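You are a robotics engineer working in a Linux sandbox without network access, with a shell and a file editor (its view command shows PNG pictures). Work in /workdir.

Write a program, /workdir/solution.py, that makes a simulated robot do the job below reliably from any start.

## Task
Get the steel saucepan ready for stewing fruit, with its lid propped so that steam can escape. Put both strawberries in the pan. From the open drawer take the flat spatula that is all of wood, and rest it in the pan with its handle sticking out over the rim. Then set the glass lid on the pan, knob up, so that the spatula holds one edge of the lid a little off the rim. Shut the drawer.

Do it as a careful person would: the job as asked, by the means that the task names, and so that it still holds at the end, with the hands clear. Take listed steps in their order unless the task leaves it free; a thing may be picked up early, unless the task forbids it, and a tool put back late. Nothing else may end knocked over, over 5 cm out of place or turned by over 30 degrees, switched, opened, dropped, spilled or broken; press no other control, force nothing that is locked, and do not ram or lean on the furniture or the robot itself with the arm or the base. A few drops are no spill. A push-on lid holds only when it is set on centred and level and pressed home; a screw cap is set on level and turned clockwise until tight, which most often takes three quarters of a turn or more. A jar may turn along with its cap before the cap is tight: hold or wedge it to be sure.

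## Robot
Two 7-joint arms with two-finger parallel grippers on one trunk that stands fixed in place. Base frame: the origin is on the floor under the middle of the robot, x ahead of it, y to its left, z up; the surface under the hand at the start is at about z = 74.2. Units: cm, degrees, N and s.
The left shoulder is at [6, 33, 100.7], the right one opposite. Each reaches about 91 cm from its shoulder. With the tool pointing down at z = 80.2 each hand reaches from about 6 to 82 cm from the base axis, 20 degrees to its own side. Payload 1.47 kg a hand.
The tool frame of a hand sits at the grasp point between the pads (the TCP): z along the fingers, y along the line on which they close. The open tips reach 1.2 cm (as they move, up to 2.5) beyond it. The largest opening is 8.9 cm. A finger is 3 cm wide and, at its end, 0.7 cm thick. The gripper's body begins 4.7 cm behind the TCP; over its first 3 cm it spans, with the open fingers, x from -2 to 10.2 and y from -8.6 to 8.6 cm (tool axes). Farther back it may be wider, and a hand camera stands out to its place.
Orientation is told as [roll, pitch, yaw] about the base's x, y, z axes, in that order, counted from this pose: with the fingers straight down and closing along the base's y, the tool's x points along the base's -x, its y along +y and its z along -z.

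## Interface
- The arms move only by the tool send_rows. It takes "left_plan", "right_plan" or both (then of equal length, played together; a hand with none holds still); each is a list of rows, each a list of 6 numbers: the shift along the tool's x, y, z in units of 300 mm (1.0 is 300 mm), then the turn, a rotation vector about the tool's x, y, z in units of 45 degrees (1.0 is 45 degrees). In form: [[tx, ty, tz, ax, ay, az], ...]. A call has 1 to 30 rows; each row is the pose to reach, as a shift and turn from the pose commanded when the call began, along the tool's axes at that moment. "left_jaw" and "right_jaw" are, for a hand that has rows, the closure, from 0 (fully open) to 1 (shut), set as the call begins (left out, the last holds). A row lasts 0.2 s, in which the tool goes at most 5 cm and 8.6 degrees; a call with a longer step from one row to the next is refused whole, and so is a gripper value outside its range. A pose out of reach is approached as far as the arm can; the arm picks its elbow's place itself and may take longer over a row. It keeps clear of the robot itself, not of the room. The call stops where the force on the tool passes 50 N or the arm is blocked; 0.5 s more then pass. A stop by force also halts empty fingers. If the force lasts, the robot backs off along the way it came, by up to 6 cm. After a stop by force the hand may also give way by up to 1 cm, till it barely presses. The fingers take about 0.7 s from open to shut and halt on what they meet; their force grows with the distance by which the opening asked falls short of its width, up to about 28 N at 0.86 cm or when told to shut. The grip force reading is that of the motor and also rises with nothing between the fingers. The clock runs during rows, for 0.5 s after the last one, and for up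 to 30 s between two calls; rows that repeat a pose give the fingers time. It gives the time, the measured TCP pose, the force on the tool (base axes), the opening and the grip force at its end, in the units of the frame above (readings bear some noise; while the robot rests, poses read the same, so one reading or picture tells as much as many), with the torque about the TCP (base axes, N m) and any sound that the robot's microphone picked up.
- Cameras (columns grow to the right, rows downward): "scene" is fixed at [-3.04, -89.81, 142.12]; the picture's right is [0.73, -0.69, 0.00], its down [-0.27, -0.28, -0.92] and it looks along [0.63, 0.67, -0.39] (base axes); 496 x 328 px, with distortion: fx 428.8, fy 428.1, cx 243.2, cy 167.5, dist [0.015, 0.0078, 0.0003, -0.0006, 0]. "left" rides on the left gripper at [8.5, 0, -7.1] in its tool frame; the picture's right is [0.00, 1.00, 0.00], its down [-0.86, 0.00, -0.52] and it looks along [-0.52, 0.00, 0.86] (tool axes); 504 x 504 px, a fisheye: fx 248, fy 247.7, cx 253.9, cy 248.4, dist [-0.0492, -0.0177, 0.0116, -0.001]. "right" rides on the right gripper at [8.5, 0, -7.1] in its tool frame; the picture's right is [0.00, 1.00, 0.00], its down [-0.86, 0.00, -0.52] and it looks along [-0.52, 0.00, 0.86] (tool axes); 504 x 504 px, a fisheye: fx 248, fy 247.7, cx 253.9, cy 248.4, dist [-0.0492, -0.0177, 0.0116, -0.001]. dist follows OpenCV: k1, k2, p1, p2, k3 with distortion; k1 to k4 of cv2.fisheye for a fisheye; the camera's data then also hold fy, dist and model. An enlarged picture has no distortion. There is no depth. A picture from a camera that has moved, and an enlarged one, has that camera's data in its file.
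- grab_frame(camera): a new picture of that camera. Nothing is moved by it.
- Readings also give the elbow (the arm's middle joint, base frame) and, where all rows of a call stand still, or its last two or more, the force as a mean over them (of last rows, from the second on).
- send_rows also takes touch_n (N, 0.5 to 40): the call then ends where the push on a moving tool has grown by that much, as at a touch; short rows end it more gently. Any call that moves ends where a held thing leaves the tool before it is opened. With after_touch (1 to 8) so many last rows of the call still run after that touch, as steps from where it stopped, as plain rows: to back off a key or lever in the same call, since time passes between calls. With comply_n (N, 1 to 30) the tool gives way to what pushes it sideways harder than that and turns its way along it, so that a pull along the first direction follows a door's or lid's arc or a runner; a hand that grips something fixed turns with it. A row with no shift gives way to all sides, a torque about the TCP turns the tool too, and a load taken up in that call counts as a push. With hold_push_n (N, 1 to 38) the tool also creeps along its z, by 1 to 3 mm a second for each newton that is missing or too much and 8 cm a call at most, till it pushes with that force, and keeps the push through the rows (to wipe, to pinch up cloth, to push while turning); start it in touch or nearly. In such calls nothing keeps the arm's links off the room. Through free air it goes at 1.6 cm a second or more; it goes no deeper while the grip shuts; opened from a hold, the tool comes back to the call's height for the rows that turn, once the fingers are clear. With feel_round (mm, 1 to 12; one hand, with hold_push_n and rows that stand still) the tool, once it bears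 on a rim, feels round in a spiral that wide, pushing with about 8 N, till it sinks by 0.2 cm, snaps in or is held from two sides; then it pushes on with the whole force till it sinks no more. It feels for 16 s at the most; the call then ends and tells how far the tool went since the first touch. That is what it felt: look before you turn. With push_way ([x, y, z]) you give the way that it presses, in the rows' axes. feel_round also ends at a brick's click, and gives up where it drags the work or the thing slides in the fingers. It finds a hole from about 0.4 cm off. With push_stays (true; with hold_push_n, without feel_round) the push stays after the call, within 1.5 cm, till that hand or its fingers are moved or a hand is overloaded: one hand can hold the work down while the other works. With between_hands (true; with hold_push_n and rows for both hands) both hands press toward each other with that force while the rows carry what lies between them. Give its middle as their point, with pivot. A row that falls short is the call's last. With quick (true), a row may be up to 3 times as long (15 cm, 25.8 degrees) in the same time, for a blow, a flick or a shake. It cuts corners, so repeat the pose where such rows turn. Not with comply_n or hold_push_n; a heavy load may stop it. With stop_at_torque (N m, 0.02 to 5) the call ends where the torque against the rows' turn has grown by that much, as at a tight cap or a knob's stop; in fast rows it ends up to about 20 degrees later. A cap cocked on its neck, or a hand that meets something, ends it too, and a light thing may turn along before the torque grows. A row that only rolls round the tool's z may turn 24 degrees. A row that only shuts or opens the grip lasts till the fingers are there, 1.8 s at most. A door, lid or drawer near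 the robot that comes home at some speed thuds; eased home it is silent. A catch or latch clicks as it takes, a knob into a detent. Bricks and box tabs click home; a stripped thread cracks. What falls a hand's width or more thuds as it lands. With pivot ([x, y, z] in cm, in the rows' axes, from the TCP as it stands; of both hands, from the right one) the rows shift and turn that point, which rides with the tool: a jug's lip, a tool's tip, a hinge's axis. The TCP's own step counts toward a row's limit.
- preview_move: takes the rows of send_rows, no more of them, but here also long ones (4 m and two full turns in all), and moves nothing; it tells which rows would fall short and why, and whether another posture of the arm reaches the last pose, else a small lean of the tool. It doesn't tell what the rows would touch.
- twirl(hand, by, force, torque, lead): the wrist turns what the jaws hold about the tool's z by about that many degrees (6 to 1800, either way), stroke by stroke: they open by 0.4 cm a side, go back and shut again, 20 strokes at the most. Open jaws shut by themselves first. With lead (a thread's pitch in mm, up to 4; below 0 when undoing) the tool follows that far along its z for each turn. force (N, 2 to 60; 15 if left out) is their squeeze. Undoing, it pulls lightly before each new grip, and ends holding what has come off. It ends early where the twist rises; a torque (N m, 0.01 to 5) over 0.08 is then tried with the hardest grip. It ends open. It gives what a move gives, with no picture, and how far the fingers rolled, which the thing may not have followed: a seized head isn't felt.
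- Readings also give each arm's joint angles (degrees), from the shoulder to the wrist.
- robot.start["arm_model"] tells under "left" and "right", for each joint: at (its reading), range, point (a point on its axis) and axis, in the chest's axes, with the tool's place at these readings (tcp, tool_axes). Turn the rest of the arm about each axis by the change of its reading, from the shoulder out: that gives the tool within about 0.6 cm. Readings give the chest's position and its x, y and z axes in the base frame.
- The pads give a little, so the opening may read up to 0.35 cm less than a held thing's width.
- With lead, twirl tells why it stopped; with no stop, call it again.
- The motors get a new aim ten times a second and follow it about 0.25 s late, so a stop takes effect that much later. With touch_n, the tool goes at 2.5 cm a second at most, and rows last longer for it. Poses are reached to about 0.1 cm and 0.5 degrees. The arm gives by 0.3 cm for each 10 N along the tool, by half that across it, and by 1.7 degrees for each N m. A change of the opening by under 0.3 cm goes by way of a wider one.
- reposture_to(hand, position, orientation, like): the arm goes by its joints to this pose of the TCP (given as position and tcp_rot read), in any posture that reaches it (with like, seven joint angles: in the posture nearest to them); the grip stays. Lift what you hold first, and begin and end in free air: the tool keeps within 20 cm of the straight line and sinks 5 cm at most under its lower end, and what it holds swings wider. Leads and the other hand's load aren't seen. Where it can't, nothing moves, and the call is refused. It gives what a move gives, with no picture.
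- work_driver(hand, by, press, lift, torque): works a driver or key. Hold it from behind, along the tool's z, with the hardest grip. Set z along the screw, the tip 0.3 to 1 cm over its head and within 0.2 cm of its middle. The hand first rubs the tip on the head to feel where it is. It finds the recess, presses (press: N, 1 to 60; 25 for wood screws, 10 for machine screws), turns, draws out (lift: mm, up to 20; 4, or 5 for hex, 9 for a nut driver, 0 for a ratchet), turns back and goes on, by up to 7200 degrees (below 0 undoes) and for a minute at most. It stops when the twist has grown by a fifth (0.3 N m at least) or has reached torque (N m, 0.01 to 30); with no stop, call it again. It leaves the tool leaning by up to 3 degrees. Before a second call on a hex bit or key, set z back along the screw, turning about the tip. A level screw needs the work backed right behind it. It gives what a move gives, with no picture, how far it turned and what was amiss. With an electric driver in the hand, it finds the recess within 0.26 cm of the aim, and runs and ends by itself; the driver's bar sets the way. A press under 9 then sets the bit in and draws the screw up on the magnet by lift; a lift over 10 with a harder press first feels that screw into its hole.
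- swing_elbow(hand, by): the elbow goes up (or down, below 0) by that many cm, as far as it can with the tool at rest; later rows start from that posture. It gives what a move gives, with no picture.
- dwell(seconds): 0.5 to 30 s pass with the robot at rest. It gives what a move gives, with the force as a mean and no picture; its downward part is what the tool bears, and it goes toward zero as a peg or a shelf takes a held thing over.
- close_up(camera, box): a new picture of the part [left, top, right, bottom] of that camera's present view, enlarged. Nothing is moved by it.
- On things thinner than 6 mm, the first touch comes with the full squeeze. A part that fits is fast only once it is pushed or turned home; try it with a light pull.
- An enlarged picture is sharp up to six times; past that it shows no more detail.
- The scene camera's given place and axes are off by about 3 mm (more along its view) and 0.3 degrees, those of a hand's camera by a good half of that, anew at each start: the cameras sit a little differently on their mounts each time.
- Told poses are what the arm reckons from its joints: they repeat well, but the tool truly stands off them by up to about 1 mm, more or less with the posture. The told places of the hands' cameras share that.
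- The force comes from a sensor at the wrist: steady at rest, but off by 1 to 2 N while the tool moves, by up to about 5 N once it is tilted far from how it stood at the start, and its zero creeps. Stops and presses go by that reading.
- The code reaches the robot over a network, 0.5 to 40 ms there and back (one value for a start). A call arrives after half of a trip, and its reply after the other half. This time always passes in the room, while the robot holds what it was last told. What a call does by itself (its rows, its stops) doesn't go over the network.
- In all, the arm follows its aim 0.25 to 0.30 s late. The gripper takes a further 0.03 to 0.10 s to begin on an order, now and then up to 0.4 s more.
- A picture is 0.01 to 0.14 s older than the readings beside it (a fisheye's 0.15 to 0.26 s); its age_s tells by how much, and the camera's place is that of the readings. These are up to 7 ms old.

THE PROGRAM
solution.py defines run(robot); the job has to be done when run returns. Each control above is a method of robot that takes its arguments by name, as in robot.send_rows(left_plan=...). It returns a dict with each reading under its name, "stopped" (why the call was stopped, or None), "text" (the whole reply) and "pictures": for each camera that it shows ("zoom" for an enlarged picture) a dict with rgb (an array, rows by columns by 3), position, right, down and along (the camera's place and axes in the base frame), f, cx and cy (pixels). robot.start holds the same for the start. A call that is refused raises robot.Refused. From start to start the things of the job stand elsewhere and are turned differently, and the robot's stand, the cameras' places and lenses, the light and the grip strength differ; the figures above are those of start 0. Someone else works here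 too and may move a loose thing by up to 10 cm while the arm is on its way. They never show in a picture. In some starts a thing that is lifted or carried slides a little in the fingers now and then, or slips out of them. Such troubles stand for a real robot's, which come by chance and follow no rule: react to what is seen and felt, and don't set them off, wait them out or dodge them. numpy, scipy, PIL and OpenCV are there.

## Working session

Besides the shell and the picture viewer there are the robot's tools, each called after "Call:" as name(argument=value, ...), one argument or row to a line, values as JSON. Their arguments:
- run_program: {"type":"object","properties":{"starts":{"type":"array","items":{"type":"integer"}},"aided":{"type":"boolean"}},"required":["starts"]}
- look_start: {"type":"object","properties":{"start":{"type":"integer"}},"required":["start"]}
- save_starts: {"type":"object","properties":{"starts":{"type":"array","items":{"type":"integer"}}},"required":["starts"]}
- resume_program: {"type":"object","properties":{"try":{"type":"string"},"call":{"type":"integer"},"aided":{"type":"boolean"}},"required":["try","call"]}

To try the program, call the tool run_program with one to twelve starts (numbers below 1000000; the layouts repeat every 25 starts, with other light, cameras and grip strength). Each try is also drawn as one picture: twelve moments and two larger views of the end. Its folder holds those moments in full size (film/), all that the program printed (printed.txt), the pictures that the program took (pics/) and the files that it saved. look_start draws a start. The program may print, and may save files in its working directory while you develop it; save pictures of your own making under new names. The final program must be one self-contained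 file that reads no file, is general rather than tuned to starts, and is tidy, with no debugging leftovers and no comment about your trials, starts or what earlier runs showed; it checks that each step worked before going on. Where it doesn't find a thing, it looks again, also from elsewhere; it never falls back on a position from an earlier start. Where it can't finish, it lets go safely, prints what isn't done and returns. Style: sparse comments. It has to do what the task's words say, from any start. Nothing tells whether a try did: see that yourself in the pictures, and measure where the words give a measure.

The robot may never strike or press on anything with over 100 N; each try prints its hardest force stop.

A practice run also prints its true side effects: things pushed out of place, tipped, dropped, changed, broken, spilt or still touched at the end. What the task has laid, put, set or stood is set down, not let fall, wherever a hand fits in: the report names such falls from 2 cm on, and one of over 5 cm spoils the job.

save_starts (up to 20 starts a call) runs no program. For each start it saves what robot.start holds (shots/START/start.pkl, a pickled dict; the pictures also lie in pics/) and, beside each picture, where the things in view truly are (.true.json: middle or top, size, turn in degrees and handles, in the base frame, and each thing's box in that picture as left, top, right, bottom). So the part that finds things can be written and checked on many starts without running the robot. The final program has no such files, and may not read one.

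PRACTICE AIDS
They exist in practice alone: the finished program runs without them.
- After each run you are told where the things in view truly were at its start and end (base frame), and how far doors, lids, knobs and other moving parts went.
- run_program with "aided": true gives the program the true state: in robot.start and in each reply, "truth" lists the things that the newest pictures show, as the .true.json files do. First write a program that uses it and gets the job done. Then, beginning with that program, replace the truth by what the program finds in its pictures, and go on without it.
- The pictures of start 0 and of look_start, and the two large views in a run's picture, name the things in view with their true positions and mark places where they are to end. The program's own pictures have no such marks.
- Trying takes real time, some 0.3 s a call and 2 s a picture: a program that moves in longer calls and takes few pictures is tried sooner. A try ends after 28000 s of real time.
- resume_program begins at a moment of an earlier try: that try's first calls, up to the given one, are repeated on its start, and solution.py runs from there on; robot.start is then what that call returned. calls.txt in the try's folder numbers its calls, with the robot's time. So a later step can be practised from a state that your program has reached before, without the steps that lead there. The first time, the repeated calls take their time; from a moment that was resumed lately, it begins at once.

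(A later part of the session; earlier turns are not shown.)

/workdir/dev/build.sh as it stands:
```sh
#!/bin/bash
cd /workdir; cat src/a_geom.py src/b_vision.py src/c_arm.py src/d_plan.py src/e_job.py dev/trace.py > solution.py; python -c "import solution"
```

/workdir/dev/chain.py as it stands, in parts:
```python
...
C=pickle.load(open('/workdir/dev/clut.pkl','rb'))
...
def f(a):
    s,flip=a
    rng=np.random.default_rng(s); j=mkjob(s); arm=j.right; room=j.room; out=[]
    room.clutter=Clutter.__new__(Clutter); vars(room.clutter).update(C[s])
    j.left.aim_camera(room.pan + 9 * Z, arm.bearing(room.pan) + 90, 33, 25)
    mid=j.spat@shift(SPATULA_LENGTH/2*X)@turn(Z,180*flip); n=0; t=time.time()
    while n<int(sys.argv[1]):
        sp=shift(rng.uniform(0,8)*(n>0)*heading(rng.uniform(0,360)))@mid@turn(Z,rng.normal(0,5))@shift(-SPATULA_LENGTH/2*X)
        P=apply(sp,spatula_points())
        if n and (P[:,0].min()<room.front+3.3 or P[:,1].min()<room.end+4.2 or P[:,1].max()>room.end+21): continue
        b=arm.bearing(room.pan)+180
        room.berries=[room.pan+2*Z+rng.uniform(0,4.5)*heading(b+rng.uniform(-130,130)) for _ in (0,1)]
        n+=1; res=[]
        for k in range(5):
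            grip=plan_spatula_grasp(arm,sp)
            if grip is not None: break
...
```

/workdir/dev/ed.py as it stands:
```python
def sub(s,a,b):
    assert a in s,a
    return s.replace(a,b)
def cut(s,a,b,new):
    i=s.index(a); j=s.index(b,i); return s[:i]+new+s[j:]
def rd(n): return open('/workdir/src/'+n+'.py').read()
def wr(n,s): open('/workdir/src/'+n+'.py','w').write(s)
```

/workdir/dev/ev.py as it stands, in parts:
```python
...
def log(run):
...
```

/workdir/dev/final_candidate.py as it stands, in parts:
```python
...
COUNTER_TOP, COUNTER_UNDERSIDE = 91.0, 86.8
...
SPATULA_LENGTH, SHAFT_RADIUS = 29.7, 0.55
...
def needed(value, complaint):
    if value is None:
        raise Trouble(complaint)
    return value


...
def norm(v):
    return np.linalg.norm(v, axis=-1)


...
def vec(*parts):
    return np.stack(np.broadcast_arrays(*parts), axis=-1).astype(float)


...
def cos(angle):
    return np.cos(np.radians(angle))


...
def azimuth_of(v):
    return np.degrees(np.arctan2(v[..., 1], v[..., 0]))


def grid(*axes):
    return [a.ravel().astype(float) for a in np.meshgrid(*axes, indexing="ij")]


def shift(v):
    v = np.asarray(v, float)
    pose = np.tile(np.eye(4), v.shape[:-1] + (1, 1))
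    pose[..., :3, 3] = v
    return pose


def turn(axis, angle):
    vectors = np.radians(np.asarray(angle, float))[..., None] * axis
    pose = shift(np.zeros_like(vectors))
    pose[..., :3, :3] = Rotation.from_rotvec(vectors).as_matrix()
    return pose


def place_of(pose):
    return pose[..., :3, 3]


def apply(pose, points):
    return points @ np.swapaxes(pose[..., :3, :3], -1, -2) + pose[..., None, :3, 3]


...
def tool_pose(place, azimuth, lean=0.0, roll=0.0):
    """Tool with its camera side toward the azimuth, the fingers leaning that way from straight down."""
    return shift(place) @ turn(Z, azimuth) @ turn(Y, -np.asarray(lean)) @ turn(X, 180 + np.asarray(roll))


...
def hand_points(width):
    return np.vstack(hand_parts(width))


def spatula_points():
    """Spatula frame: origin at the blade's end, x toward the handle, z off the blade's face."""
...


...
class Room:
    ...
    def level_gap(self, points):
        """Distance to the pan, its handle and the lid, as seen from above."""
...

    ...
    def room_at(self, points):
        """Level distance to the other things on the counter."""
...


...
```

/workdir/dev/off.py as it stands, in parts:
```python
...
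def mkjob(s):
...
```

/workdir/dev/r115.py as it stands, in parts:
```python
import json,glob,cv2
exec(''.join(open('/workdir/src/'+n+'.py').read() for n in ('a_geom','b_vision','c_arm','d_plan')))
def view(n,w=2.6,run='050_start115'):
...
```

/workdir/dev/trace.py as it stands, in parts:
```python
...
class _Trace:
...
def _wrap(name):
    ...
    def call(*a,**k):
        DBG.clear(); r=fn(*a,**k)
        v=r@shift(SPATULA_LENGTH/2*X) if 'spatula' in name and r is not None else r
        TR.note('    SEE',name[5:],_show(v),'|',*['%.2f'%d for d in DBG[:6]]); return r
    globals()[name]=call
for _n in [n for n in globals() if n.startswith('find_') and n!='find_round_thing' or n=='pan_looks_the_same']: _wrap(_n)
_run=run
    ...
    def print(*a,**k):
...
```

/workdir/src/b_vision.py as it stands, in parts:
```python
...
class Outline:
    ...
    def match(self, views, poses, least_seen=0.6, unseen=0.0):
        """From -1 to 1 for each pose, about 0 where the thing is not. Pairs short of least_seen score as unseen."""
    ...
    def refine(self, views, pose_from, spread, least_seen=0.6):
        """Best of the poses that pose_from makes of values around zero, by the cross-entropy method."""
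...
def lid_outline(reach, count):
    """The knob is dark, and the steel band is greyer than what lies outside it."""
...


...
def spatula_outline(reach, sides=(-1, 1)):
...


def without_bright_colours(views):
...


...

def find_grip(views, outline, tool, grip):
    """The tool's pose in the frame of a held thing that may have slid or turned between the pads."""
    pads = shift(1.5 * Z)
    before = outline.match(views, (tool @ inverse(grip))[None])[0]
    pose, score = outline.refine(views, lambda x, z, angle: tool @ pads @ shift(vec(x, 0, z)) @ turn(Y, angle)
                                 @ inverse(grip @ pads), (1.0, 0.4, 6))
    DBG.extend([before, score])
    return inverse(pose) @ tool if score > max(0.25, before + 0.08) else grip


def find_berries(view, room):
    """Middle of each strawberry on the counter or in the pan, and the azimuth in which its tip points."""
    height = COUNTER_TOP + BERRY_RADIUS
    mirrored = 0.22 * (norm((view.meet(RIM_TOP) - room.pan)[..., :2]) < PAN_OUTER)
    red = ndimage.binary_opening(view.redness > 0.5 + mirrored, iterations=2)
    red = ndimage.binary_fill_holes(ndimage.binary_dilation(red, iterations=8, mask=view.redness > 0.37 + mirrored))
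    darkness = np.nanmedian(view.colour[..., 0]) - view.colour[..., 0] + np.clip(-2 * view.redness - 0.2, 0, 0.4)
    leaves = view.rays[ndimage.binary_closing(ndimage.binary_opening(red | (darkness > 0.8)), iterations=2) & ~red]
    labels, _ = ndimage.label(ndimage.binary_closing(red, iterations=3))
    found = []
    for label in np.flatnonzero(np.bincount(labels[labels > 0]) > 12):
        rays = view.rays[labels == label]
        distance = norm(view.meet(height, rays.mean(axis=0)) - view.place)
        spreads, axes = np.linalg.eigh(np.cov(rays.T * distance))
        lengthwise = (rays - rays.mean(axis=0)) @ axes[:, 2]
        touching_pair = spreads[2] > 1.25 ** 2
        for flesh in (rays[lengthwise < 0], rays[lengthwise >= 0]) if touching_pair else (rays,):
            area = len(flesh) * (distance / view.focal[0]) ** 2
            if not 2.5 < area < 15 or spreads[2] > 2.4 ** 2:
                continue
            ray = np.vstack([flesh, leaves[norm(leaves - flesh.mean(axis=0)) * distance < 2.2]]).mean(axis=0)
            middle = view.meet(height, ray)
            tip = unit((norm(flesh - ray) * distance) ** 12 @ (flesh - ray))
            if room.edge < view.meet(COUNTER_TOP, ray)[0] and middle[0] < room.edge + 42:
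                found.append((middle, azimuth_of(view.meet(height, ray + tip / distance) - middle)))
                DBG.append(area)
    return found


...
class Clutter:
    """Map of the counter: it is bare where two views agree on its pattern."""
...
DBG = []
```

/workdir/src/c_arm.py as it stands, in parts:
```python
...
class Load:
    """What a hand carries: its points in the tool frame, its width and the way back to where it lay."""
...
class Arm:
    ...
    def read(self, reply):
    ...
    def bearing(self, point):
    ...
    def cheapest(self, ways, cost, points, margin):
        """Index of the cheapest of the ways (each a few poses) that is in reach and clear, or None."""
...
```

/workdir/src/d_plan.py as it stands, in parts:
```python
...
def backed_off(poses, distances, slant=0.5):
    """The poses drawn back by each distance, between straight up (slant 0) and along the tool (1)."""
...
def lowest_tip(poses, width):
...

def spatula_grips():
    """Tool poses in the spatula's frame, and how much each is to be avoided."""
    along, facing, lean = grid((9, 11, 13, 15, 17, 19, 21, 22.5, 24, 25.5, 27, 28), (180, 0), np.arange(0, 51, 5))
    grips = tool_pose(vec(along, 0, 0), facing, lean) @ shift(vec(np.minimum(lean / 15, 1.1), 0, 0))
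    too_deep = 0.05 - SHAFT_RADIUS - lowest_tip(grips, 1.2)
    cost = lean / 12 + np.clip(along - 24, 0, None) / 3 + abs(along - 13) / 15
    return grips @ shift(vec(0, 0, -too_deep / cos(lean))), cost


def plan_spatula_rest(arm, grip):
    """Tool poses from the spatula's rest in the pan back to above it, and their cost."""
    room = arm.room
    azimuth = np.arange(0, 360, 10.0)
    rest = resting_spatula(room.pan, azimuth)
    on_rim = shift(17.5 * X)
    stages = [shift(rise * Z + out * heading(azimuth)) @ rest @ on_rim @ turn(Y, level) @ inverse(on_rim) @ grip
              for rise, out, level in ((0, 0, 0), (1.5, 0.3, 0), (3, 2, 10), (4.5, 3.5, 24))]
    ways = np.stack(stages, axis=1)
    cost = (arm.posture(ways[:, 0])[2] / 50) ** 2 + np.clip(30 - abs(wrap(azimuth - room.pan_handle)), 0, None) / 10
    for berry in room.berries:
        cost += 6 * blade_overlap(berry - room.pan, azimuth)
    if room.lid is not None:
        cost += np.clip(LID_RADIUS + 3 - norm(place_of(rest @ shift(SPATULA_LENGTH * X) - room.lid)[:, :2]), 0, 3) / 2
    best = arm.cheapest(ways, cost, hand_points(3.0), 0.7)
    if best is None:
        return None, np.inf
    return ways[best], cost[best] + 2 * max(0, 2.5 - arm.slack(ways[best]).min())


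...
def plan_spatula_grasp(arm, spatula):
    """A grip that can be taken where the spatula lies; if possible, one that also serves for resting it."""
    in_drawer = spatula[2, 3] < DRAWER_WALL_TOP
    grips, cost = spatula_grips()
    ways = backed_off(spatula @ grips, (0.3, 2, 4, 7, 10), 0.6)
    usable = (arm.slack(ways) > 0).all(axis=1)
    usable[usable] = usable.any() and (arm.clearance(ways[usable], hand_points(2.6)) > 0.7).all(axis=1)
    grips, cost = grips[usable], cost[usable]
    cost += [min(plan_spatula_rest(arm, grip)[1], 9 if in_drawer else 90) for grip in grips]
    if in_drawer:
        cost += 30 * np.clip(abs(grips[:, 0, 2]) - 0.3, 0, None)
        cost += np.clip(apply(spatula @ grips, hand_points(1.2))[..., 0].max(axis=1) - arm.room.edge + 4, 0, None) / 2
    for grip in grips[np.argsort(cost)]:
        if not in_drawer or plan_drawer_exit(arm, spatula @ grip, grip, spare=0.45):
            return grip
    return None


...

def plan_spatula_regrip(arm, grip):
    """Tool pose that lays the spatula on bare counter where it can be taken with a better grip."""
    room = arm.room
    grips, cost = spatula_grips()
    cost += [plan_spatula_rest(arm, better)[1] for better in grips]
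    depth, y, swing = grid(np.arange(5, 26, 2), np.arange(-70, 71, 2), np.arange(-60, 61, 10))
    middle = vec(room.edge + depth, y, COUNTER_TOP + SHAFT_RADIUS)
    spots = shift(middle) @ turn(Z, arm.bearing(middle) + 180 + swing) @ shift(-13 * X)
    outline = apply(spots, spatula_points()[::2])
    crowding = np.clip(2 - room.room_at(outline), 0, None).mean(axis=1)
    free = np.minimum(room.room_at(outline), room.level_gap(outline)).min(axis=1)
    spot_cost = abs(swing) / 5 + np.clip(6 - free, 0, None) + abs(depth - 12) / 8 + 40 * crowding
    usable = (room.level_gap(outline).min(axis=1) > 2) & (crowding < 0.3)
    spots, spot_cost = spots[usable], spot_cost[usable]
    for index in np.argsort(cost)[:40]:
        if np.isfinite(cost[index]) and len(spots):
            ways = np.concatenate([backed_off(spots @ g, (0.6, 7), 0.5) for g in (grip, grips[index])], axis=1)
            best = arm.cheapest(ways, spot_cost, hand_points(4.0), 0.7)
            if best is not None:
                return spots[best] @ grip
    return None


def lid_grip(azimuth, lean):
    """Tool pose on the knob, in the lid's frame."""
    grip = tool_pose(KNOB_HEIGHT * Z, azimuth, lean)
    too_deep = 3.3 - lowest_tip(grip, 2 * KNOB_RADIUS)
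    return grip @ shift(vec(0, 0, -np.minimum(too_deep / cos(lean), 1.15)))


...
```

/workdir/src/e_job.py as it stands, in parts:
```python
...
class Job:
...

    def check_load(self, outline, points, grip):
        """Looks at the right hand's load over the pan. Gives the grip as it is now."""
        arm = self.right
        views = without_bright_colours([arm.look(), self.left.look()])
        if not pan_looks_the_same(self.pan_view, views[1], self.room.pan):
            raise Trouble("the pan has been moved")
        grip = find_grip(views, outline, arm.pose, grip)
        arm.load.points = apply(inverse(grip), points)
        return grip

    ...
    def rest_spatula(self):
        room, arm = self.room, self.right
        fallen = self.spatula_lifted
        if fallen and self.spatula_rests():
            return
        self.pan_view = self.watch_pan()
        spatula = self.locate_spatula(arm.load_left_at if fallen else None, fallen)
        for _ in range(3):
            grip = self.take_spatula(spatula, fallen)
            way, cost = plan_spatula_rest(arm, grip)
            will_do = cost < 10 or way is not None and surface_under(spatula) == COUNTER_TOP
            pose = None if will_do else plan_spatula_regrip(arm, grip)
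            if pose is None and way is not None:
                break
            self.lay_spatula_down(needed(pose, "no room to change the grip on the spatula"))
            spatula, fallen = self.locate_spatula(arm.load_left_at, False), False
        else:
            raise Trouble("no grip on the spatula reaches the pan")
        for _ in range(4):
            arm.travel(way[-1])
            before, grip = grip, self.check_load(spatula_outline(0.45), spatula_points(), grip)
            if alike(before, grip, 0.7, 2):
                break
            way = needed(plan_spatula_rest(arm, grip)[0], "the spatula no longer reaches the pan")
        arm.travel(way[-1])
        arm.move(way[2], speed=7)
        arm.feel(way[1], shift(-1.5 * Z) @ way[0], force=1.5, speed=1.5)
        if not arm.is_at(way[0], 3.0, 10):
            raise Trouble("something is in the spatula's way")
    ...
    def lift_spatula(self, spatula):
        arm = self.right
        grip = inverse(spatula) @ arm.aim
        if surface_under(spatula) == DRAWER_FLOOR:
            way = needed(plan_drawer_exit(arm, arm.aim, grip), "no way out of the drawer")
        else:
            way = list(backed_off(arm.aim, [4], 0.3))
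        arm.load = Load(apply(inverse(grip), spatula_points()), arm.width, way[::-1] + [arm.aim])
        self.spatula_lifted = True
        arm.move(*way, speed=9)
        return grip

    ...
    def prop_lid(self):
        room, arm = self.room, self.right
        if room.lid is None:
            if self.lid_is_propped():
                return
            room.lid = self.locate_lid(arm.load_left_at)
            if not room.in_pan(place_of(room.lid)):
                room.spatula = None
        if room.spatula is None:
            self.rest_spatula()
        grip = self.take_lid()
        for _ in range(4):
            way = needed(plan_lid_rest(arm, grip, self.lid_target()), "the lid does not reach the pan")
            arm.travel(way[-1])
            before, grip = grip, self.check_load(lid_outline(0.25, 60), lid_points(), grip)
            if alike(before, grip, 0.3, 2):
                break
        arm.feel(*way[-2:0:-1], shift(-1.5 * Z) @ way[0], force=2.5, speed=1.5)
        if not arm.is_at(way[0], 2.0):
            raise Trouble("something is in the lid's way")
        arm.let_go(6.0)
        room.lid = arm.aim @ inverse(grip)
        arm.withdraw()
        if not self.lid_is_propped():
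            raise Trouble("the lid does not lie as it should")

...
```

```bash
cd /workdir; cp src/d_plan.py dev/d_plan_v2.py; python - <<'E'
exec(open('/workdir/dev/ed.py').read())
s=rd('d_plan')
s=cut(s,'def spatula_grips():','def plan_spatula_rest','''def spatula_grips():
    """Tool poses in the spatula's frame, and how much each is to be avoided. Held by its rounded end, it swivels."""
    along, facing, lean = grid((9, 11, 13, 15, 17, 19, 21, 22.5, 24, 25.5, 27, 28), (180, 0), np.arange(0, 61, 5))
    grips = tool_pose(vec(along, 0, 0), facing, lean) @ shift(vec(np.minimum(lean / 15, 1.1), 0, 0))
    too_deep = 0.05 - SHAFT_RADIUS - lowest_tip(grips, 1.2)
    cost = lean / 12 + np.interp(along, (9, 13, 24, 25.5, 27, 28), (0.3, 0, 0.7, 1.6, 12, 20))
    return grips @ shift(vec(0, 0, -too_deep / cos(lean))), cost


def blade_leads(grip):
    return grip[..., 0, 0] < 0


def carried_spatula(grip):
    """Its points in the tool frame, both as gripped and as it may sag between the pads."""
    points, pads = apply(inverse(grip), spatula_points()), shift(2 * Z)
    return np.vstack([points, apply(pads @ turn(Y, -np.clip(points[:, 0].mean(), -10, 10)) @ inverse(pads), points)])


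''')
s=sub(s,'''    cost += [min(plan_spatula_rest(arm, grip)[1], 9 if in_drawer else 90) for grip in grips]''',
'''    cost += [min(plan_spatula_rest(arm, grip)[1], 9 if in_drawer else 90 - 10 * blade_leads(grip)) for grip in grips]''')
s=sub(s,'''    """Tool pose that lays the spatula on bare counter where it can be taken with a better grip."""
    room = arm.room
    grips, cost = spatula_grips()
    cost += [plan_spatula_rest(arm, better)[1] for better in grips]
    depth, y, swing = grid(np.arange(5, 26, 2), np.arange(-70, 71, 2), np.arange(-60, 61, 10))''',
'''    """Tool pose that lays the spatula on bare counter for a grip that reaches the pan, or at least turns it round."""
    room = arm.room
    grips, grip_cost = spatula_grips()
    cost = grip_cost + [plan_spatula_rest(arm, better)[1] for better in grips]
    choices = [index for index in np.argsort(cost)[:40] if np.isfinite(cost[index])]
    if choices and not blade_leads(grip):
        sound = [index for index in choices if cost[index] < cost[choices[0]] + 8]
        choices = sound + [index for index in np.argsort(grip_cost)[:16] if blade_leads(grips[index])]
    depth, y, swing = grid(np.arange(5, 26, 2), np.arange(-70, 71, 2), np.arange(-90, 91, 10))''')
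s=cut(s,'''    for index in np.argsort(cost)[:40]:
        if np.isfinite''','def lid_grip','''    for index in choices if usable.any() else ():
        ways = np.concatenate([backed_off(spots @ g, (0.6, 7), 0.5) for g in (grip, grips[index])], axis=1)
        best = arm.cheapest(ways, spot_cost, hand_points(4.0), 0.7)
        if best is not None:
            return spots[best] @ grip
    return None


''')
wr('d_plan',s)
s=rd('e_job')
s=sub(s,'Load(apply(inverse(grip), spatula_points()), arm.width','Load(carried_spatula(grip), arm.width')
s=sub(s,'''        for _ in range(3):
            grip = self.take_spatula''','''        for _ in range(4):
            grip = self.take_spatula''')
wr('e_job',s)
E
sed -i 's/turn(Z,rng.normal(0,5))/turn(Z,rng.normal(0,5)*(n>0))/' dev/chain.py; time python dev/chain.py 2 v | cut -c1-75 | paste - - 
```

```text
{'NOGRIP': 1, 'NOROOM': 2, 'LOOP': 0, '>': 74}	0h 2s 22/0>21/30 24/25
0B 5s 9/0f>21/30 9/30f>21/30	1h 1s 24/10 24/5
1B 6s 9/15f>21/15 9/5f	2h 1s 24/20 26/20
2B 6s 9/15f>15/30f 9/30f>24/25	3h 1s 26/20 23/25
3B 6s 9/15f>24/25 9/5f>23/25	4h 4s 24/0>21/35 24/0>24/35
4B 4s 9/0f>21/35 9/0f>24/35	5h 2s 24/0>24/45 26/0>24/45
5B 3s 9/0f>24/45 9/30f>24/45	6h 2s 24/0>21/45 24/0>24/40
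6B 3s 9/15f>21/45 9/20f>24/40	7h 3s 24/0>15/30f 26/20
7B 5s 9/15f>15/30f 9/15f>21/30	8h 2s 19/15>21/50 22/0>21/50
8B 3s 11/15f>21/50 9/0f>21/50	9h 3s 24/0>23/45 26/5>19/55
9B 2s 9/15f>NOROOM 9/20f>NOROOM	10h 2s 24/0>23/50 22/0>23/50
10B 3s 9/15f>23/50 9/0f>23/50	11h 2s 24/0>15/60 24/0>21/45
11B 3s 9/15f>15/60 9/0f>21/45	12h 3s 26/0>24/50 28/30>24/50
12B 4s 9/30f>13/0>24/50 9/25f>13/0>24/50	13h 3s 22/0>24/50 22/0>23/50
13B 3s 9/0f>24/50 9/10f>15/60	14B 6s 9/5f 9/30f>23/15
14h 1s 23/15 24/15	15B 2s 9/0f>21/60 9/0f>23/60
15h 2s 22/0>21/60 24/0>23/60	16h 3s 24/0>24/50 26/10>24/50
16B 3s 9/5f>24/50 9/5f>24/55	17h 1s 24/0 22/0
17B 1s 9/10f 9/0f	18h 2s 22/0 24/0
18B 28s NOGRIP 9/5f	19h 3s 24/0>24/40 24/0>21/45
19B 3s 9/15f>24/40 9/0f>21/45	20h 1s 26/10 24/15
20B 11s 9/15f>23/15 9/20f>9/5f	21h 3s 22/0>23/40 21/0>23/40
21B 3s 9/0f>23/40 9/0f>23/40	22h 1s 26/15 26/25
22B 4s 9/15f>23/20 9/10f	23B 3s 9/10f 9/0f>24/25
23h 1s 23/25 23/25	24h 3s 24/0>24/50 22/0>19/55
24B 3s 9/0f>24/50 9/0f>19/55	
real	2m57.213s
user	5m43.701s
sys	0m4.585s
```

```bash
cd /workdir; sed -i 's/grid(np.arange(5, 26, 2), np.arange(-70, 71, 2), np.arange(-90, 91, 10))/grid(np.arange(3, 26, 2), np.arange(-70, 71, 2), np.arange(-120, 121, 10))/' src/d_plan.py; cat > dev/c9.py <<'E'
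import sys; sys.argv=['',sys.argv[1]]
__name__='x'; exec(open('/workdir/dev/chain.py').read())
for a in ((9,1),(12,1),(23,0)): print(f(a))
j=mkjob(9); room=j.room; room.clutter=Clutter.__new__(Clutter); vars(room.clutter).update(C[9])
for d in range(21,0,-2): print(''.join('#' if room.level_gap(p)[0]<2 else 'x' if room.room_at(p)[0]<1 else '.' for y in range(20,-80,-1) for p in [vec(room.edge+d,y,91.5)[None]]))
E
time python dev/c9.py 5
```

```text
9B 3s 9/15f>23/45 9/0f>19/55 9/20f>23/45 9/0f>23/45 9/0f>23/45
12B 3s 9/30f>13/60 9/30f>11/60 9/20f>21/55 9/0f>24/50 9/10f>24/50
23B 3s 9/10f 9/0f>24/25 9/10f 9/0f>24/25 9/10f
.#######################################......###################xx.........................xxxxxxxx
.########################################....#####################xx........................xxxxxxxx
...#####################################.....######################..........................xxxxxxx
...................#####################.....######################...........................xxxxxx
....................###################......######################............................xxxxx
......................################........####################..............................xxxx
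........................###########............##################...............................xxxx
.................................................##############..................................xxx
....................................................#######.......................................xx
..................................................................................................xx
....................................................................................................
real	0m44.340s
user	0m42.936s
sys	0m1.569s
```

```bash
cd /workdir; python - <<'E'
exec(open('/workdir/dev/ed.py').read())
s=rd('d_plan')
s=cut(s,'def plan_spatula_regrip','def lid_grip','''def bare_spots(arm):
    """Poses in which the spatula can lie on the counter, their cost, and how far their blades point from the arm."""
    room = arm.room
    depth, y, swing = grid(np.r_[3, 4, 5:26:2], np.arange(-70, 71, 2), np.arange(-120, 121, 10))
    middle = vec(room.edge + depth, y, COUNTER_TOP + SHAFT_RADIUS)
    spots = shift(middle) @ turn(Z, arm.bearing(middle) + 180 + swing) @ shift(-13 * X)
    outline = apply(spots, spatula_points()[::2])
    crowding = np.clip(2 - room.room_at(outline), 0, None).mean(axis=1)
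    free = np.minimum(room.room_at(outline), room.level_gap(outline)).min(axis=1)
    cost = abs(swing) / 5 + np.clip(6 - free, 0, None) + abs(depth - 12) / 8 + 40 * crowding + 3 * (depth < 5)
    usable = (room.level_gap(outline).min(axis=1) > 2) & (crowding < 0.3) & (depth > 2.5 + 2 * abs(spots[:, 0, 0]))
    return spots[usable], cost[usable], abs(swing[usable])


def plan_spatula_regrip(arm, grip):
    """Tool pose that lays the spatula down for a grip that reaches the pan, or at least one that turns it round."""
    grips, grip_cost = spatula_grips()
    cost = grip_cost + [plan_spatula_rest(arm, better)[1] for better in grips]
    order = np.argsort(cost)[:min(40, np.isfinite(cost).sum())]
    turning = [index for index in np.argsort(grip_cost)[:16] if blade_leads(grips[index]) and not blade_leads(grip)]
    spots, spot_cost, swing = bare_spots(arm)
    for choices, limit in ((order[cost[order] < cost.min() + 8], 60), (turning, 120), (order, 120)):
        near = swing <= limit
        for index in choices if near.any() else ():
            ways = np.concatenate([backed_off(spots[near] @ g, (0.6, 7), 0.5) for g in (grip, grips[index])], axis=1)
            best = arm.cheapest(ways, spot_cost[near], hand_points(4.0), 0.7)
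            if best is not None:
                return spots[near][best] @ grip
    return None


''')
wr('d_plan',s)

s=rd('b_vision')
s=cut(s,'def find_grip(','def find_berries','''def find_grip(views, outline, tool, grip, swivel):
    """The tool's pose in the frame of a held thing that may have slid or turned between the pads, or None."""
    pads = shift(1.5 * Z)

    def held(x, z, pitch, yaw):
        return tool @ pads @ shift(vec(x, 0, z)) @ turn(Y, pitch) @ turn(grip[2, :3], yaw) @ inverse(grip @ pads)

    before = outline.match(views, (tool @ inverse(grip))[None])[0]
    guesses = vec(*grid((-1.5, 0, 1.5), [0], *2 * [np.arange(-swivel, swivel + 1, 1.5)]))
    guess = guesses[np.argmax(outline.match(views, held(*guesses.T), len(views)) - norm(guesses) / 500)]
    pose, score = outline.refine(views, lambda *change: held(*(guess[:, None] + change)), (1.0, 0.4, 5, 0.5))
    DBG.extend([before, score])
    if max(before, score) < 0.2:
        return None
    return inverse(pose) @ tool if score > max(0.25, before + 0.08) else grip


''')
open('/tmp/b_try.py','w').write(s)
E
python dev/c9.py 4; grep -h "SEE grip" runs/0[345]*/trace.txt | awk '{x=$3; gsub(/[\[,]/,"",x); if (x+0<6) print $(NF-1), $NF}' | sort -k2 | awk '{a[NR]=$0} END{print NR, "|", a[1], "|", a[2], "|", a[3], "|", a[int(NR/2)]}'
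```

```text
9B 3s 9/15f>23/45 9/0f>19/55 9/20f>23/45 9/0f>23/45
12B 4s 9/30f>13/0>24/50 9/25f>13/0>24/50 9/30f>13/0>24/50 9/30f>13/0>24/50
23B 3s 9/10f 9/0f>24/25 9/10f 9/0f>24/25
.#######################################......###################xx.........................xxxxxxxx
.########################################....#####################xx........................xxxxxxxx
...#####################################.....######################..........................xxxxxxx
...................#####################.....######################...........................xxxxxx
....................###################......######################............................xxxxx
......................################........####################..............................xxxx
........................###########............##################...............................xxxx
.................................................##############..................................xxx
....................................................#######.......................................xx
..................................................................................................xx
....................................................................................................
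48 | 0.15 0.16 | 0.15 0.17 | 0.17 0.18 | 0.27 0.28
```

```bash
cd /workdir; python - <<'E'
exec(open('/workdir/dev/ed.py').read())
s=rd('b_vision')
s=cut(s,'def find_grip(','def find_berries','''def slipped(grip, ahead, deeper, pitch, yaw=0.0):
    """The grip after the thing has slid and turned between the pads."""
    pads = shift(1.5 * Z)
    return grip @ pads @ inverse(pads @ shift(vec(ahead, 0, deeper)) @ turn(Y, pitch) @ turn(grip[2, :3], yaw))


def find_grip(views, outline, tool, grip):
    """The tool's pose in the frame of a held thing that may have slipped a little, and its score."""
    before = outline.match(views, (tool @ inverse(grip))[None])[0]
    pose, score = outline.refine(views, lambda *slip: tool @ inverse(slipped(grip, *slip)), (1.0, 0.4, 6))
    DBG.extend([before, score])
    return (inverse(pose) @ tool, score) if score > max(0.25, before + 0.08) else (grip, before)


def find_lid_grip(views, tool, grip):
    return find_grip(views, lid_outline(0.25, 60), tool, grip)[0]


def find_spatula_grip(views, tool, grip):
    """If the spatula is not about where it was gripped, it may have swung right round. None if it is not seen."""
    outline = spatula_outline(0.45)
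    found, score = find_grip(views, outline, tool, grip)
    if score < 0.4:
        swung = slipped(grip, 0, 0, *grid(*2 * [np.arange(-45, 46, 1.5)]))
        pose, _ = outline.best(views, tool @ inverse(swung), len(views))
        found, score = max((found, score), find_grip(views, outline, tool, inverse(pose) @ tool), key=lambda f: f[1])
    return found if score > 0.3 else None


''')
wr('b_vision',s)
s=rd('e_job')
s=sub(s,'def check_load(self, outline, points, grip):','def check_load(self, find, points, grip):')
s=sub(s,'grip = find_grip(views, outline, arm.pose, grip)','grip = needed(find(views, arm.pose, grip), "what the hand holds is not in sight")')
s=sub(s,'self.check_load(spatula_outline(0.45), ','self.check_load(find_spatula_grip, ')
s=sub(s,'self.check_load(lid_outline(0.25, 60), ','self.check_load(find_lid_grip, ')
wr('e_job',s)
t=open('dev/trace.py').read()
t=sub(t,"if 'spatula' in name and r is not None","if 'spatula' in name and 'grip' not in name and r is not None")
t=sub(t,"n!='find_round_thing'","n not in('find_round_thing','find_grip')")
open('dev/trace.py','w').write(t)
E
cat > dev/g1.py <<'E'
exec(open('/workdir/dev/off.py').read())
import re
for r in ('052_start165','052_start140','052_start190','052_start173'):
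    L=log(r)
    for i,e in enumerate(L):
        if 'rest_spatula/check_load' in e.who and e.cam=='right':
            G,_=spatula_grips(); a,l,f=(9,10,1) if '173' in r else (28,50,-1)
            g=G[np.argmin(abs(G[:,0,3]-a-(0.9 if a>20 else 0))+50*abs(G[:,0,0]-f*cos(l)))]
            V=without_bright_colours([e.view,L[i+1].view]); DBG.clear(); t=time.time(); n=find_spatula_grip(V,e.pose,g)
            p=None if n is None else e.pose@inverse(n)@shift(14.85*X); T=e.T['wooden spatula']
            print(r,e.n,np.round(DBG,2),p is not None and (place_of(p),round(float(azimuth_of(-p[:3,0])))),T['centre'],T['yaw'],round(time.time()-t,1))
E
python dev/g1.py
```

```text
052_start165 194 [0.07 0.18 0.34 0.44] (array([ 63.26,  16.81, 101.71]), 23) [64.2, 17.1, 101.7] 22.0 0.1
052_start165 244 [-0.03  0.06  0.31  0.34] (array([ 60.72,  20.47, 100.99]), 44) [60.9, 20.6, 101.4] 43.0 0.2
052_start165 361 [0.34 0.39 0.34 0.39] (array([ 57.8 ,  25.75, 104.42]), 60) [57.7, 25.3, 104.9] 59.0 0.2
052_start140 201 [0.39 0.6 ] (array([ 60.61,  22.74, 104.34]), 50) [60.3, 22.6, 104.9] 51.0 0.0
052_start140 207 [0.39 0.59] (array([ 60.17,  22.26, 104.85]), 50) [59.9, 22.1, 105.4] 51.0 0.0
052_start190 241 [-0.09  0.1   0.46  0.49] (array([ 61.68,  20.46, 101.96]), 40) [61.6, 20.3, 102.2] 41.0 0.2
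052_start190 290 [-0.05  0.15  0.37  0.39] (array([57.28, 21.61, 99.46]), 20) [57.7, 21.7, 99.3] 20.0 0.2
052_start190 350 [0.53 0.55] (array([ 55.75,  28.27, 104.24]), 50) [55.6, 28.0, 104.4] 50.0 0.0
052_start173 240 [0.35 0.51] (array([ 81.04,  -7.94, 104.29]), -160) [80.6, -8.0, 104.9] -160.0 0.0
```

```bash
cd /workdir; dev/build.sh
```

```text
(no output)
```

Call:
run_program(
  starts=[148,165,190,134,136,141,124,138],
  aided=true,
)

```text
start 148: the program ran to its end; ended at 466 s after 343 calls; force stops 0; side effects: none; picture: runs/053_start148/film.png
truly, at the start (base frame, cm): strawberry middle [72.9, 41.9, 92.6], turned -23.0 degrees; saucepan middle [72.6, -2.8, 95.9], turned 87.0 degrees; strawberry middle [81.1, 48.9, 92.3], turned -57.0 degrees; wooden spatula middle [58.6, -34.6, 74.8], turned -173.0 degrees; centre top drawer middle [55.7, -5.7, 76.5], slid to 30.0 (shut 0.0, open 46.0); saucepan lid middle [80.6, -54.4, 93.9], turned -78.0 degrees
truly, at the end (base frame, cm): strawberry middle [74.8, -13.5, 92.6], turned -46.0 degrees; saucepan middle [72.6, -2.8, 95.9], turned 87.0 degrees; wooden spatula middle [68.1, -14.2, 99.0], turned 40.0 degrees; centre top drawer middle [85.7, -5.7, 76.5], slid to -0.0 (shut 0.0, open 46.0); saucepan lid middle [72.4, -10.7, 103.3], turned -44.0 degrees
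truly, parts that move: centre top drawer slides from 0 (shut) to 460 (open) mm: 300 at the start, -0 to 300 on the way, -0 at the end; kitchen scale tare button slides from 0 (shut) to 2 (open) mm: -0 at the start, -0 to -0 on the way, -0 at the end; left top drawer slides from 0 (shut) to 460 (open) mm: 0 at the start, 0 to 0 on the way, 0 at the end; portable cooktop heat dial turns from 210 (shut) to 0 (open) degrees: 210 at the start, 210 to 210 on the way, 210 at the end; blender speed dial turns from 0 (shut) to 120 (open) degrees: 0 at the start, 0 to 0 on the way, 0 at the end; dial turns from 0 (shut) to 355 (open) degrees: 0 at the start, 0 to 0 on the way, 0 at the end; toaster browning dial turns from 0 (shut) to 250 (open) degrees: 100 at the start, 100 to 100 on the way, 100 at the end; toaster cancel button slides from 0 (shut) to 2 (open) mm: -0 at the start, -0 to -0 on the way, -0 at the end
rest_spatula: the right hand lost what it held
Done.

start 165: the program ran to its end; ended at 359 s after 286 calls; force stops 0; side effects: none; picture: runs/053_start165/film.png
truly, at the start (base frame, cm): strawberry middle [64.4, 59.8, 92.6], turned -118.0 degrees; saucepan middle [67.7, 21.1, 95.9], turned -79.0 degrees; strawberry middle [78.3, 47.3, 92.3], turned -152.0 degrees; wooden spatula middle [44.8, -21.3, 74.8], turned -174.0 degrees; centre top drawer middle [45.7, 9.3, 76.5], slid to 30.0 (shut 0.0, open 46.0); saucepan lid middle [68.5, -22.3, 93.9], turned -154.0 degrees
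truly, at the end (base frame, cm): strawberry middle [65.0, 29.5, 92.6], turned 166.0 degrees; saucepan middle [67.7, 21.1, 95.9], turned -79.0 degrees; wooden spatula middle [62.8, 25.4, 99.0], turned 50.0 degrees; centre top drawer middle [75.7, 9.3, 76.5], slid to -0.0 (shut 0.0, open 46.0); saucepan lid middle [66.5, 29.4, 103.4], turned -119.0 degrees
truly, parts that move: centre top drawer slides from 0 (shut) to 460 (open) mm: 300 at the start, -0 to 300 on the way, -0 at the end; kitchen scale tare button slides from 0 (shut) to 2 (open) mm: -0 at the start, -0 to -0 on the way, -0 at the end; left top drawer slides from 0 (shut) to 460 (open) mm: 0 at the start, 0 to 0 on the way, 0 at the end; blender speed dial turns from 0 (shut) to 120 (open) degrees: 0 at the start, 0 to 0 on the way, 0 at the end; portable cooktop heat dial turns from 210 (shut) to 0 (open) degrees: 210 at the start, 210 to 210 on the way, 210 at the end; dial turns from 0 (shut) to 355 (open) degrees: 0 at the start, 0 to 0 on the way, 0 at the end; wide top drawer slides from 0 (shut) to 460 (open) mm: 0 at the start, 0 to 0 on the way, 0 at the end; toaster cancel button slides from 0 (shut) to 2 (open) mm: -0 at the start, -0 to -0 on the way, -0 at the end
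prop_lid: the right arm did not reach its goal
prop_lid: the right arm did not reach its goal
Done.

start 190: the program ran to its end; ended at 390 s after 269 calls; force stops 0; side effects: none; picture: runs/053_start190/film.png
truly, at the start (base frame, cm): strawberry middle [64.4, 59.8, 92.6], turned -118.0 degrees; saucepan middle [67.7, 21.1, 95.9], turned -79.0 degrees; strawberry middle [78.3, 47.3, 92.3], turned -152.0 degrees; wooden spatula middle [44.7, -21.3, 74.8], turned -174.0 degrees; centre top drawer middle [45.7, 9.3, 76.5], slid to 30.0 (shut 0.0, open 46.0); saucepan lid middle [68.5, -22.3, 93.9], turned -154.0 degrees
truly, at the end (base frame, cm): strawberry middle [65.0, 29.5, 92.6], turned 168.0 degrees; saucepan middle [67.7, 21.1, 95.9], turned -79.0 degrees; strawberry middle [68.6, 27.6, 92.8], turned 141.0 degrees; wooden spatula middle [62.8, 25.4, 99.0], turned 51.0 degrees; centre top drawer middle [75.7, 9.3, 76.5], slid to -0.0 (shut 0.0, open 46.0); saucepan lid middle [66.2, 29.2, 103.5], turned -119.0 degrees
truly, parts that move: centre top drawer slides from 0 (shut) to 460 (open) mm: 300 at the start, -0 to 300.1 on the way, -0 at the end; kitchen scale tare button slides from 0 (shut) to 2 (open) mm: -0 at the start, -0 to -0 on the way, -0 at the end; left top drawer slides from 0 (shut) to 460 (open) mm: 0 at the start, 0 to 0 on the way, 0 at the end; blender speed dial turns from 0 (shut) to 120 (open) degrees: 0 at the start, 0 to 0 on the way, 0 at the end; portable cooktop heat dial turns from 210 (shut) to 0 (open) degrees: 210 at the start, 210 to 210 on the way, 210 at the end; dial turns from 0 (shut) to 355 (open) degrees: 0 at the start, 0 to 0 on the way, 0 at the end; wide top drawer slides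 from 0 (shut) to 460 (open) mm: 0 at the start, 0 to 0 on the way, 0 at the end; toaster cancel button slides from 0 (shut) to 2 (open) mm: -0 at the start, -0 to -0 on the way, -0 at the end
Done.

start 134: the program ran to its end; ended at 443 s after 333 calls; force stops 0; side effects: none; picture: runs/053_start134/film.png
truly, at the start (base frame, cm): strawberry middle [65.6, 11.5, 92.6], turned -71.0 degrees; saucepan middle [82.0, -0.9, 95.9], turned 86.0 degrees; strawberry middle [72.0, 34.7, 92.3], turned -158.0 degrees; wooden spatula middle [59.0, -22.0, 74.8], turned 0.0 degrees; centre top drawer middle [55.7, 4.3, 76.5], slid to 30.0 (shut 0.0, open 46.0); saucepan lid middle [78.5, -35.3, 93.9], turned 151.0 degrees
truly, at the end (base frame, cm): strawberry middle [83.9, -7.9, 92.6], turned -141.0 degrees; saucepan middle [82.0, -0.9, 95.9], turned 86.0 degrees; strawberry middle [80.7, -10.0, 92.8], turned -179.0 degrees; wooden spatula middle [76.6, -7.5, 99.0], turned -20.0 degrees; centre top drawer middle [85.7, 4.3, 76.5], slid to -0.0 (shut 0.0, open 46.0); saucepan lid middle [81.8, -9.3, 103.3], turned 170.0 degrees
truly, parts that move: centre top drawer slides from 0 (shut) to 460 (open) mm: 300 at the start, -0 to 300 on the way, -0 at the end; portable cooktop heat dial turns from 210 (shut) to 0 (open) degrees: 210 at the start, 210 to 210 on the way, 210 at the end; kitchen scale tare button slides from 0 (shut) to 2 (open) mm: -0 at the start, -0 to -0 on the way, -0 at the end; blender speed dial turns from 0 (shut) to 120 (open) degrees: 0 at the start, 0 to 0 on the way, 0 at the end; wide top drawer slides from 0 (shut) to 460 (open) mm: 0 at the start, 0 to 0 on the way, 0 at the end; toaster cancel button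 slides from 0 (shut) to 2 (open) mm: -0 at the start, -0 to -0 on the way, -0 at the end; toaster browning dial turns from 0 (shut) to 250 (open) degrees: 100 at the start, 100 to 100 on the way, 100 at the end
Done.

start 136: the program ran to its end; ended at 430 s after 356 calls; force stops 0; side effects: none; picture: runs/053_start136/film.png
truly, at the start (base frame, cm): strawberry middle [57.3, 36.9, 92.6], turned 61.0 degrees; saucepan middle [64.7, 4.1, 95.9], turned -163.0 degrees; strawberry middle [70.1, 47.6, 92.3], turned 18.0 degrees; wooden spatula middle [44.0, -22.0, 74.8], turned 0.0 degrees; centre top drawer middle [40.7, 4.3, 76.5], slid to 30.0 (shut 0.0, open 46.0); saucepan lid middle [56.9, -45.3, 93.9], turned 116.0 degrees
truly, at the end (base frame, cm): saucepan middle [64.9, 4.3, 95.9], turned -162.0 degrees; strawberry middle [76.7, 3.9, 92.8], turned -35.0 degrees; wooden spatula middle [69.0, 3.3, 99.1], turned 51.0 degrees; centre top drawer middle [70.7, 4.3, 76.5], slid to -0.0 (shut 0.0, open 46.0); saucepan lid middle [73.0, 7.0, 103.4], turned 162.0 degrees
truly, parts that move: centre top drawer slides from 0 (shut) to 460 (open) mm: 300 at the start, -0 to 300 on the way, -0 at the end; kitchen scale tare button slides from 0 (shut) to 2 (open) mm: -0 at the start, -0 to -0 on the way, -0 at the end; blender speed dial turns from 0 (shut) to 120 (open) degrees: 0 at the start, 0 to 0 on the way, 0 at the end; portable cooktop heat dial turns from 210 (shut) to 0 (open) degrees: 210 at the start, 210 to 210 on the way, 210 at the end; dial turns from 0 (shut) to 355 (open) degrees: 0 at the start, 0 to 0 on the way, 0 at the end; toaster cancel button slides from 0 (shut) to 2 (open) mm: -0 at the start, -0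 to -0 on the way, -0 at the end; toaster browning dial turns from 0 (shut) to 250 (open) degrees: 100 at the start, 100 to 100 on the way, 100 at the end; wide top drawer slides from 0 (shut) to 460 (open) mm: 0 at the start, 0 to 0 on the way, 0 at the end
prop_lid: the lid does not lie as it should
prop_lid: the lid does not lie as it should
prop_lid: the lid does not lie as it should
prop_lid: the lid does not lie as it should
Done.

start 141: the program ran to its end; ended at 418 s after 292 calls; force stops 0; side effects: none; picture: runs/053_start141/film.png
truly, at the start (base frame, cm): strawberry middle [70.9, 15.8, 92.6], turned 86.0 degrees; saucepan middle [80.8, -8.3, 95.9], turned -97.0 degrees; strawberry middle [74.2, 36.3, 92.3], turned 87.0 degrees; wooden spatula middle [59.8, -30.7, 74.8], turned -5.0 degrees; centre top drawer middle [50.7, -0.7, 76.5], slid to 30.0 (shut 0.0, open 46.0); saucepan lid middle [67.8, -47.8, 93.9], turned 95.0 degrees
truly, at the end (base frame, cm): strawberry middle [87.3, -2.1, 93.0], turned 143.0 degrees; saucepan middle [80.8, -8.3, 95.9], turned -97.0 degrees; strawberry middle [80.3, 1.5, 92.8], turned -36.0 degrees; wooden spatula middle [77.7, -3.1, 99.0], turned 40.0 degrees; centre top drawer middle [80.7, -0.7, 76.5], slid to -0.0 (shut 0.0, open 46.0); saucepan lid middle [81.2, -0.1, 103.4], turned 134.0 degrees
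truly, parts that move: centre top drawer slides from 0 (shut) to 460 (open) mm: 300 at the start, -0 to 300 on the way, -0 at the end; portable cooktop heat dial turns from 210 (shut) to 0 (open) degrees: 210 at the start, 210 to 210 on the way, 210 at the end; kitchen scale tare button slides from 0 (shut) to 2 (open) mm: -0 at the start, -0 to -0 on the way, -0 at the end; blender speed dial turns from 0 (shut) to 120 (open) degrees: 0 at the start, 0 to 0 on the way, 0 at the end; toaster cancel button slides from 0 (shut) to 2 (open) mm: -0 at the start, -0 to -0 on the way, -0 at the end; toaster browning dial turns from 0 (shut) to 250 (open) degrees: 100 at the start, 100 to 100 on the way, 100 at the end
Done.

start 124: the program ran to its end; ended at 346 s after 250 calls; force stops 0; side effects: none; picture: runs/053_start124/film.png
truly, at the start (base frame, cm): strawberry middle [69.1, 30.5, 92.6], turned -20.0 degrees; saucepan middle [67.3, 3.3, 95.9], turned -148.0 degrees; strawberry middle [80.5, 36.2, 92.3], turned 74.0 degrees; wooden spatula middle [49.5, -15.1, 74.8], turned -5.0 degrees; centre top drawer middle [45.7, 14.3, 76.5], slid to 30.0 (shut 0.0, open 46.0); saucepan lid middle [66.3, -47.9, 93.9], turned -94.0 degrees
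truly, at the end (base frame, cm): strawberry middle [76.2, 6.1, 92.6], turned -45.0 degrees; saucepan middle [67.3, 3.3, 95.9], turned -148.0 degrees; wooden spatula middle [71.8, 3.3, 99.0], turned 60.0 degrees; centre top drawer middle [75.7, 14.3, 76.5], slid to -0.0 (shut 0.0, open 46.0); saucepan lid middle [74.6, 8.1, 103.3], turned -50.0 degrees
truly, parts that move: centre top drawer slides from 0 (shut) to 460 (open) mm: 300 at the start, -0 to 300 on the way, -0 at the end; portable cooktop heat dial turns from 210 (shut) to 0 (open) degrees: 210 at the start, 210 to 210 on the way, 210 at the end; blender speed dial turns from 0 (shut) to 120 (open) degrees: 0 at the start, 0 to 0 on the way, 0 at the end; kitchen scale tare button slides from 0 (shut) to 2 (open) mm: -0 at the start, -0 to -0 on the way, -0 at the end; pepper mill head turns from 0 (shut) to 360 (open) degrees: 0 at the start, 0 to 0 on the way, 0 at the end; toaster cancel button slides from 0 (shut) to 2 (open) mm: -0 at the start, -0 to -0 on the way, -0 at the end; toaster browning dial turns from 0 (shut) to 250 (open) degrees: 100 at the start, 100 to 100 on the way, 100 at the end; wide top drawer slides from 0 (shut) to 460 (open) mm: 0 at the start, 0 to 0 on the way, 0 at the end
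Done.

start 138: the program ran to its end; ended at 513 s after 373 calls; force stops 0; side effects: none; picture: runs/053_start138/film.png
truly, at the start (base frame, cm): strawberry middle [88.3, 9.3, 92.6], turned 127.0 degrees; saucepan middle [75.0, -12.6, 95.9], turned -165.0 degrees; strawberry middle [60.3, 43.9, 92.3], turned -82.0 degrees; wooden spatula middle [49.9, -30.3, 74.8], turned 5.0 degrees; centre top drawer middle [50.7, -0.7, 76.5], slid to 30.0 (shut 0.0, open 46.0); saucepan lid middle [68.0, -44.1, 93.9], turned -156.0 degrees
truly, at the end (base frame, cm): strawberry middle [83.4, -9.6, 92.6], turned 172.0 degrees; saucepan middle [75.0, -12.6, 95.9], turned -165.0 degrees; wooden spatula middle [78.2, -9.0, 99.0], turned -20.0 degrees; centre top drawer middle [80.7, -0.7, 76.5], slid to -0.0 (shut 0.0, open 46.0); saucepan lid middle [82.7, -10.4, 103.4], turned -129.0 degrees
truly, parts that move: centre top drawer slides from 0 (shut) to 460 (open) mm: 300 at the start, -0 to 300 on the way, -0 at the end; kitchen scale tare button slides from 0 (shut) to 2 (open) mm: -0 at the start, -0 to -0 on the way, -0 at the end; left top drawer slides from 0 (shut) to 460 (open) mm: 0 at the start, 0 to 0 on the way, 0 at the end; portable cooktop heat dial turns from 210 (shut) to 0 (open) degrees: 210 at the start, 210 to 210 on the way, 210 at the end; pepper mill head turns from 0 (shut) to 360 (open) degrees: 0 at the start, 0 to 0 on the way, 0 at the end; blender speed dial turns from 0 (shut) to 120 (open) degrees: 0 at the start, 0 to 0 on the way, 0 at the end; toaster cancel button slides from 0 (shut) to 2 (open) mm: -0 at the start, -0 to -0 on the way, -0 at the end; toaster browning dial turns from 0 (shut) to 250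 (open) degrees: 100 at the start, 100 to 100 on the way, 100 at the end
Done.
```

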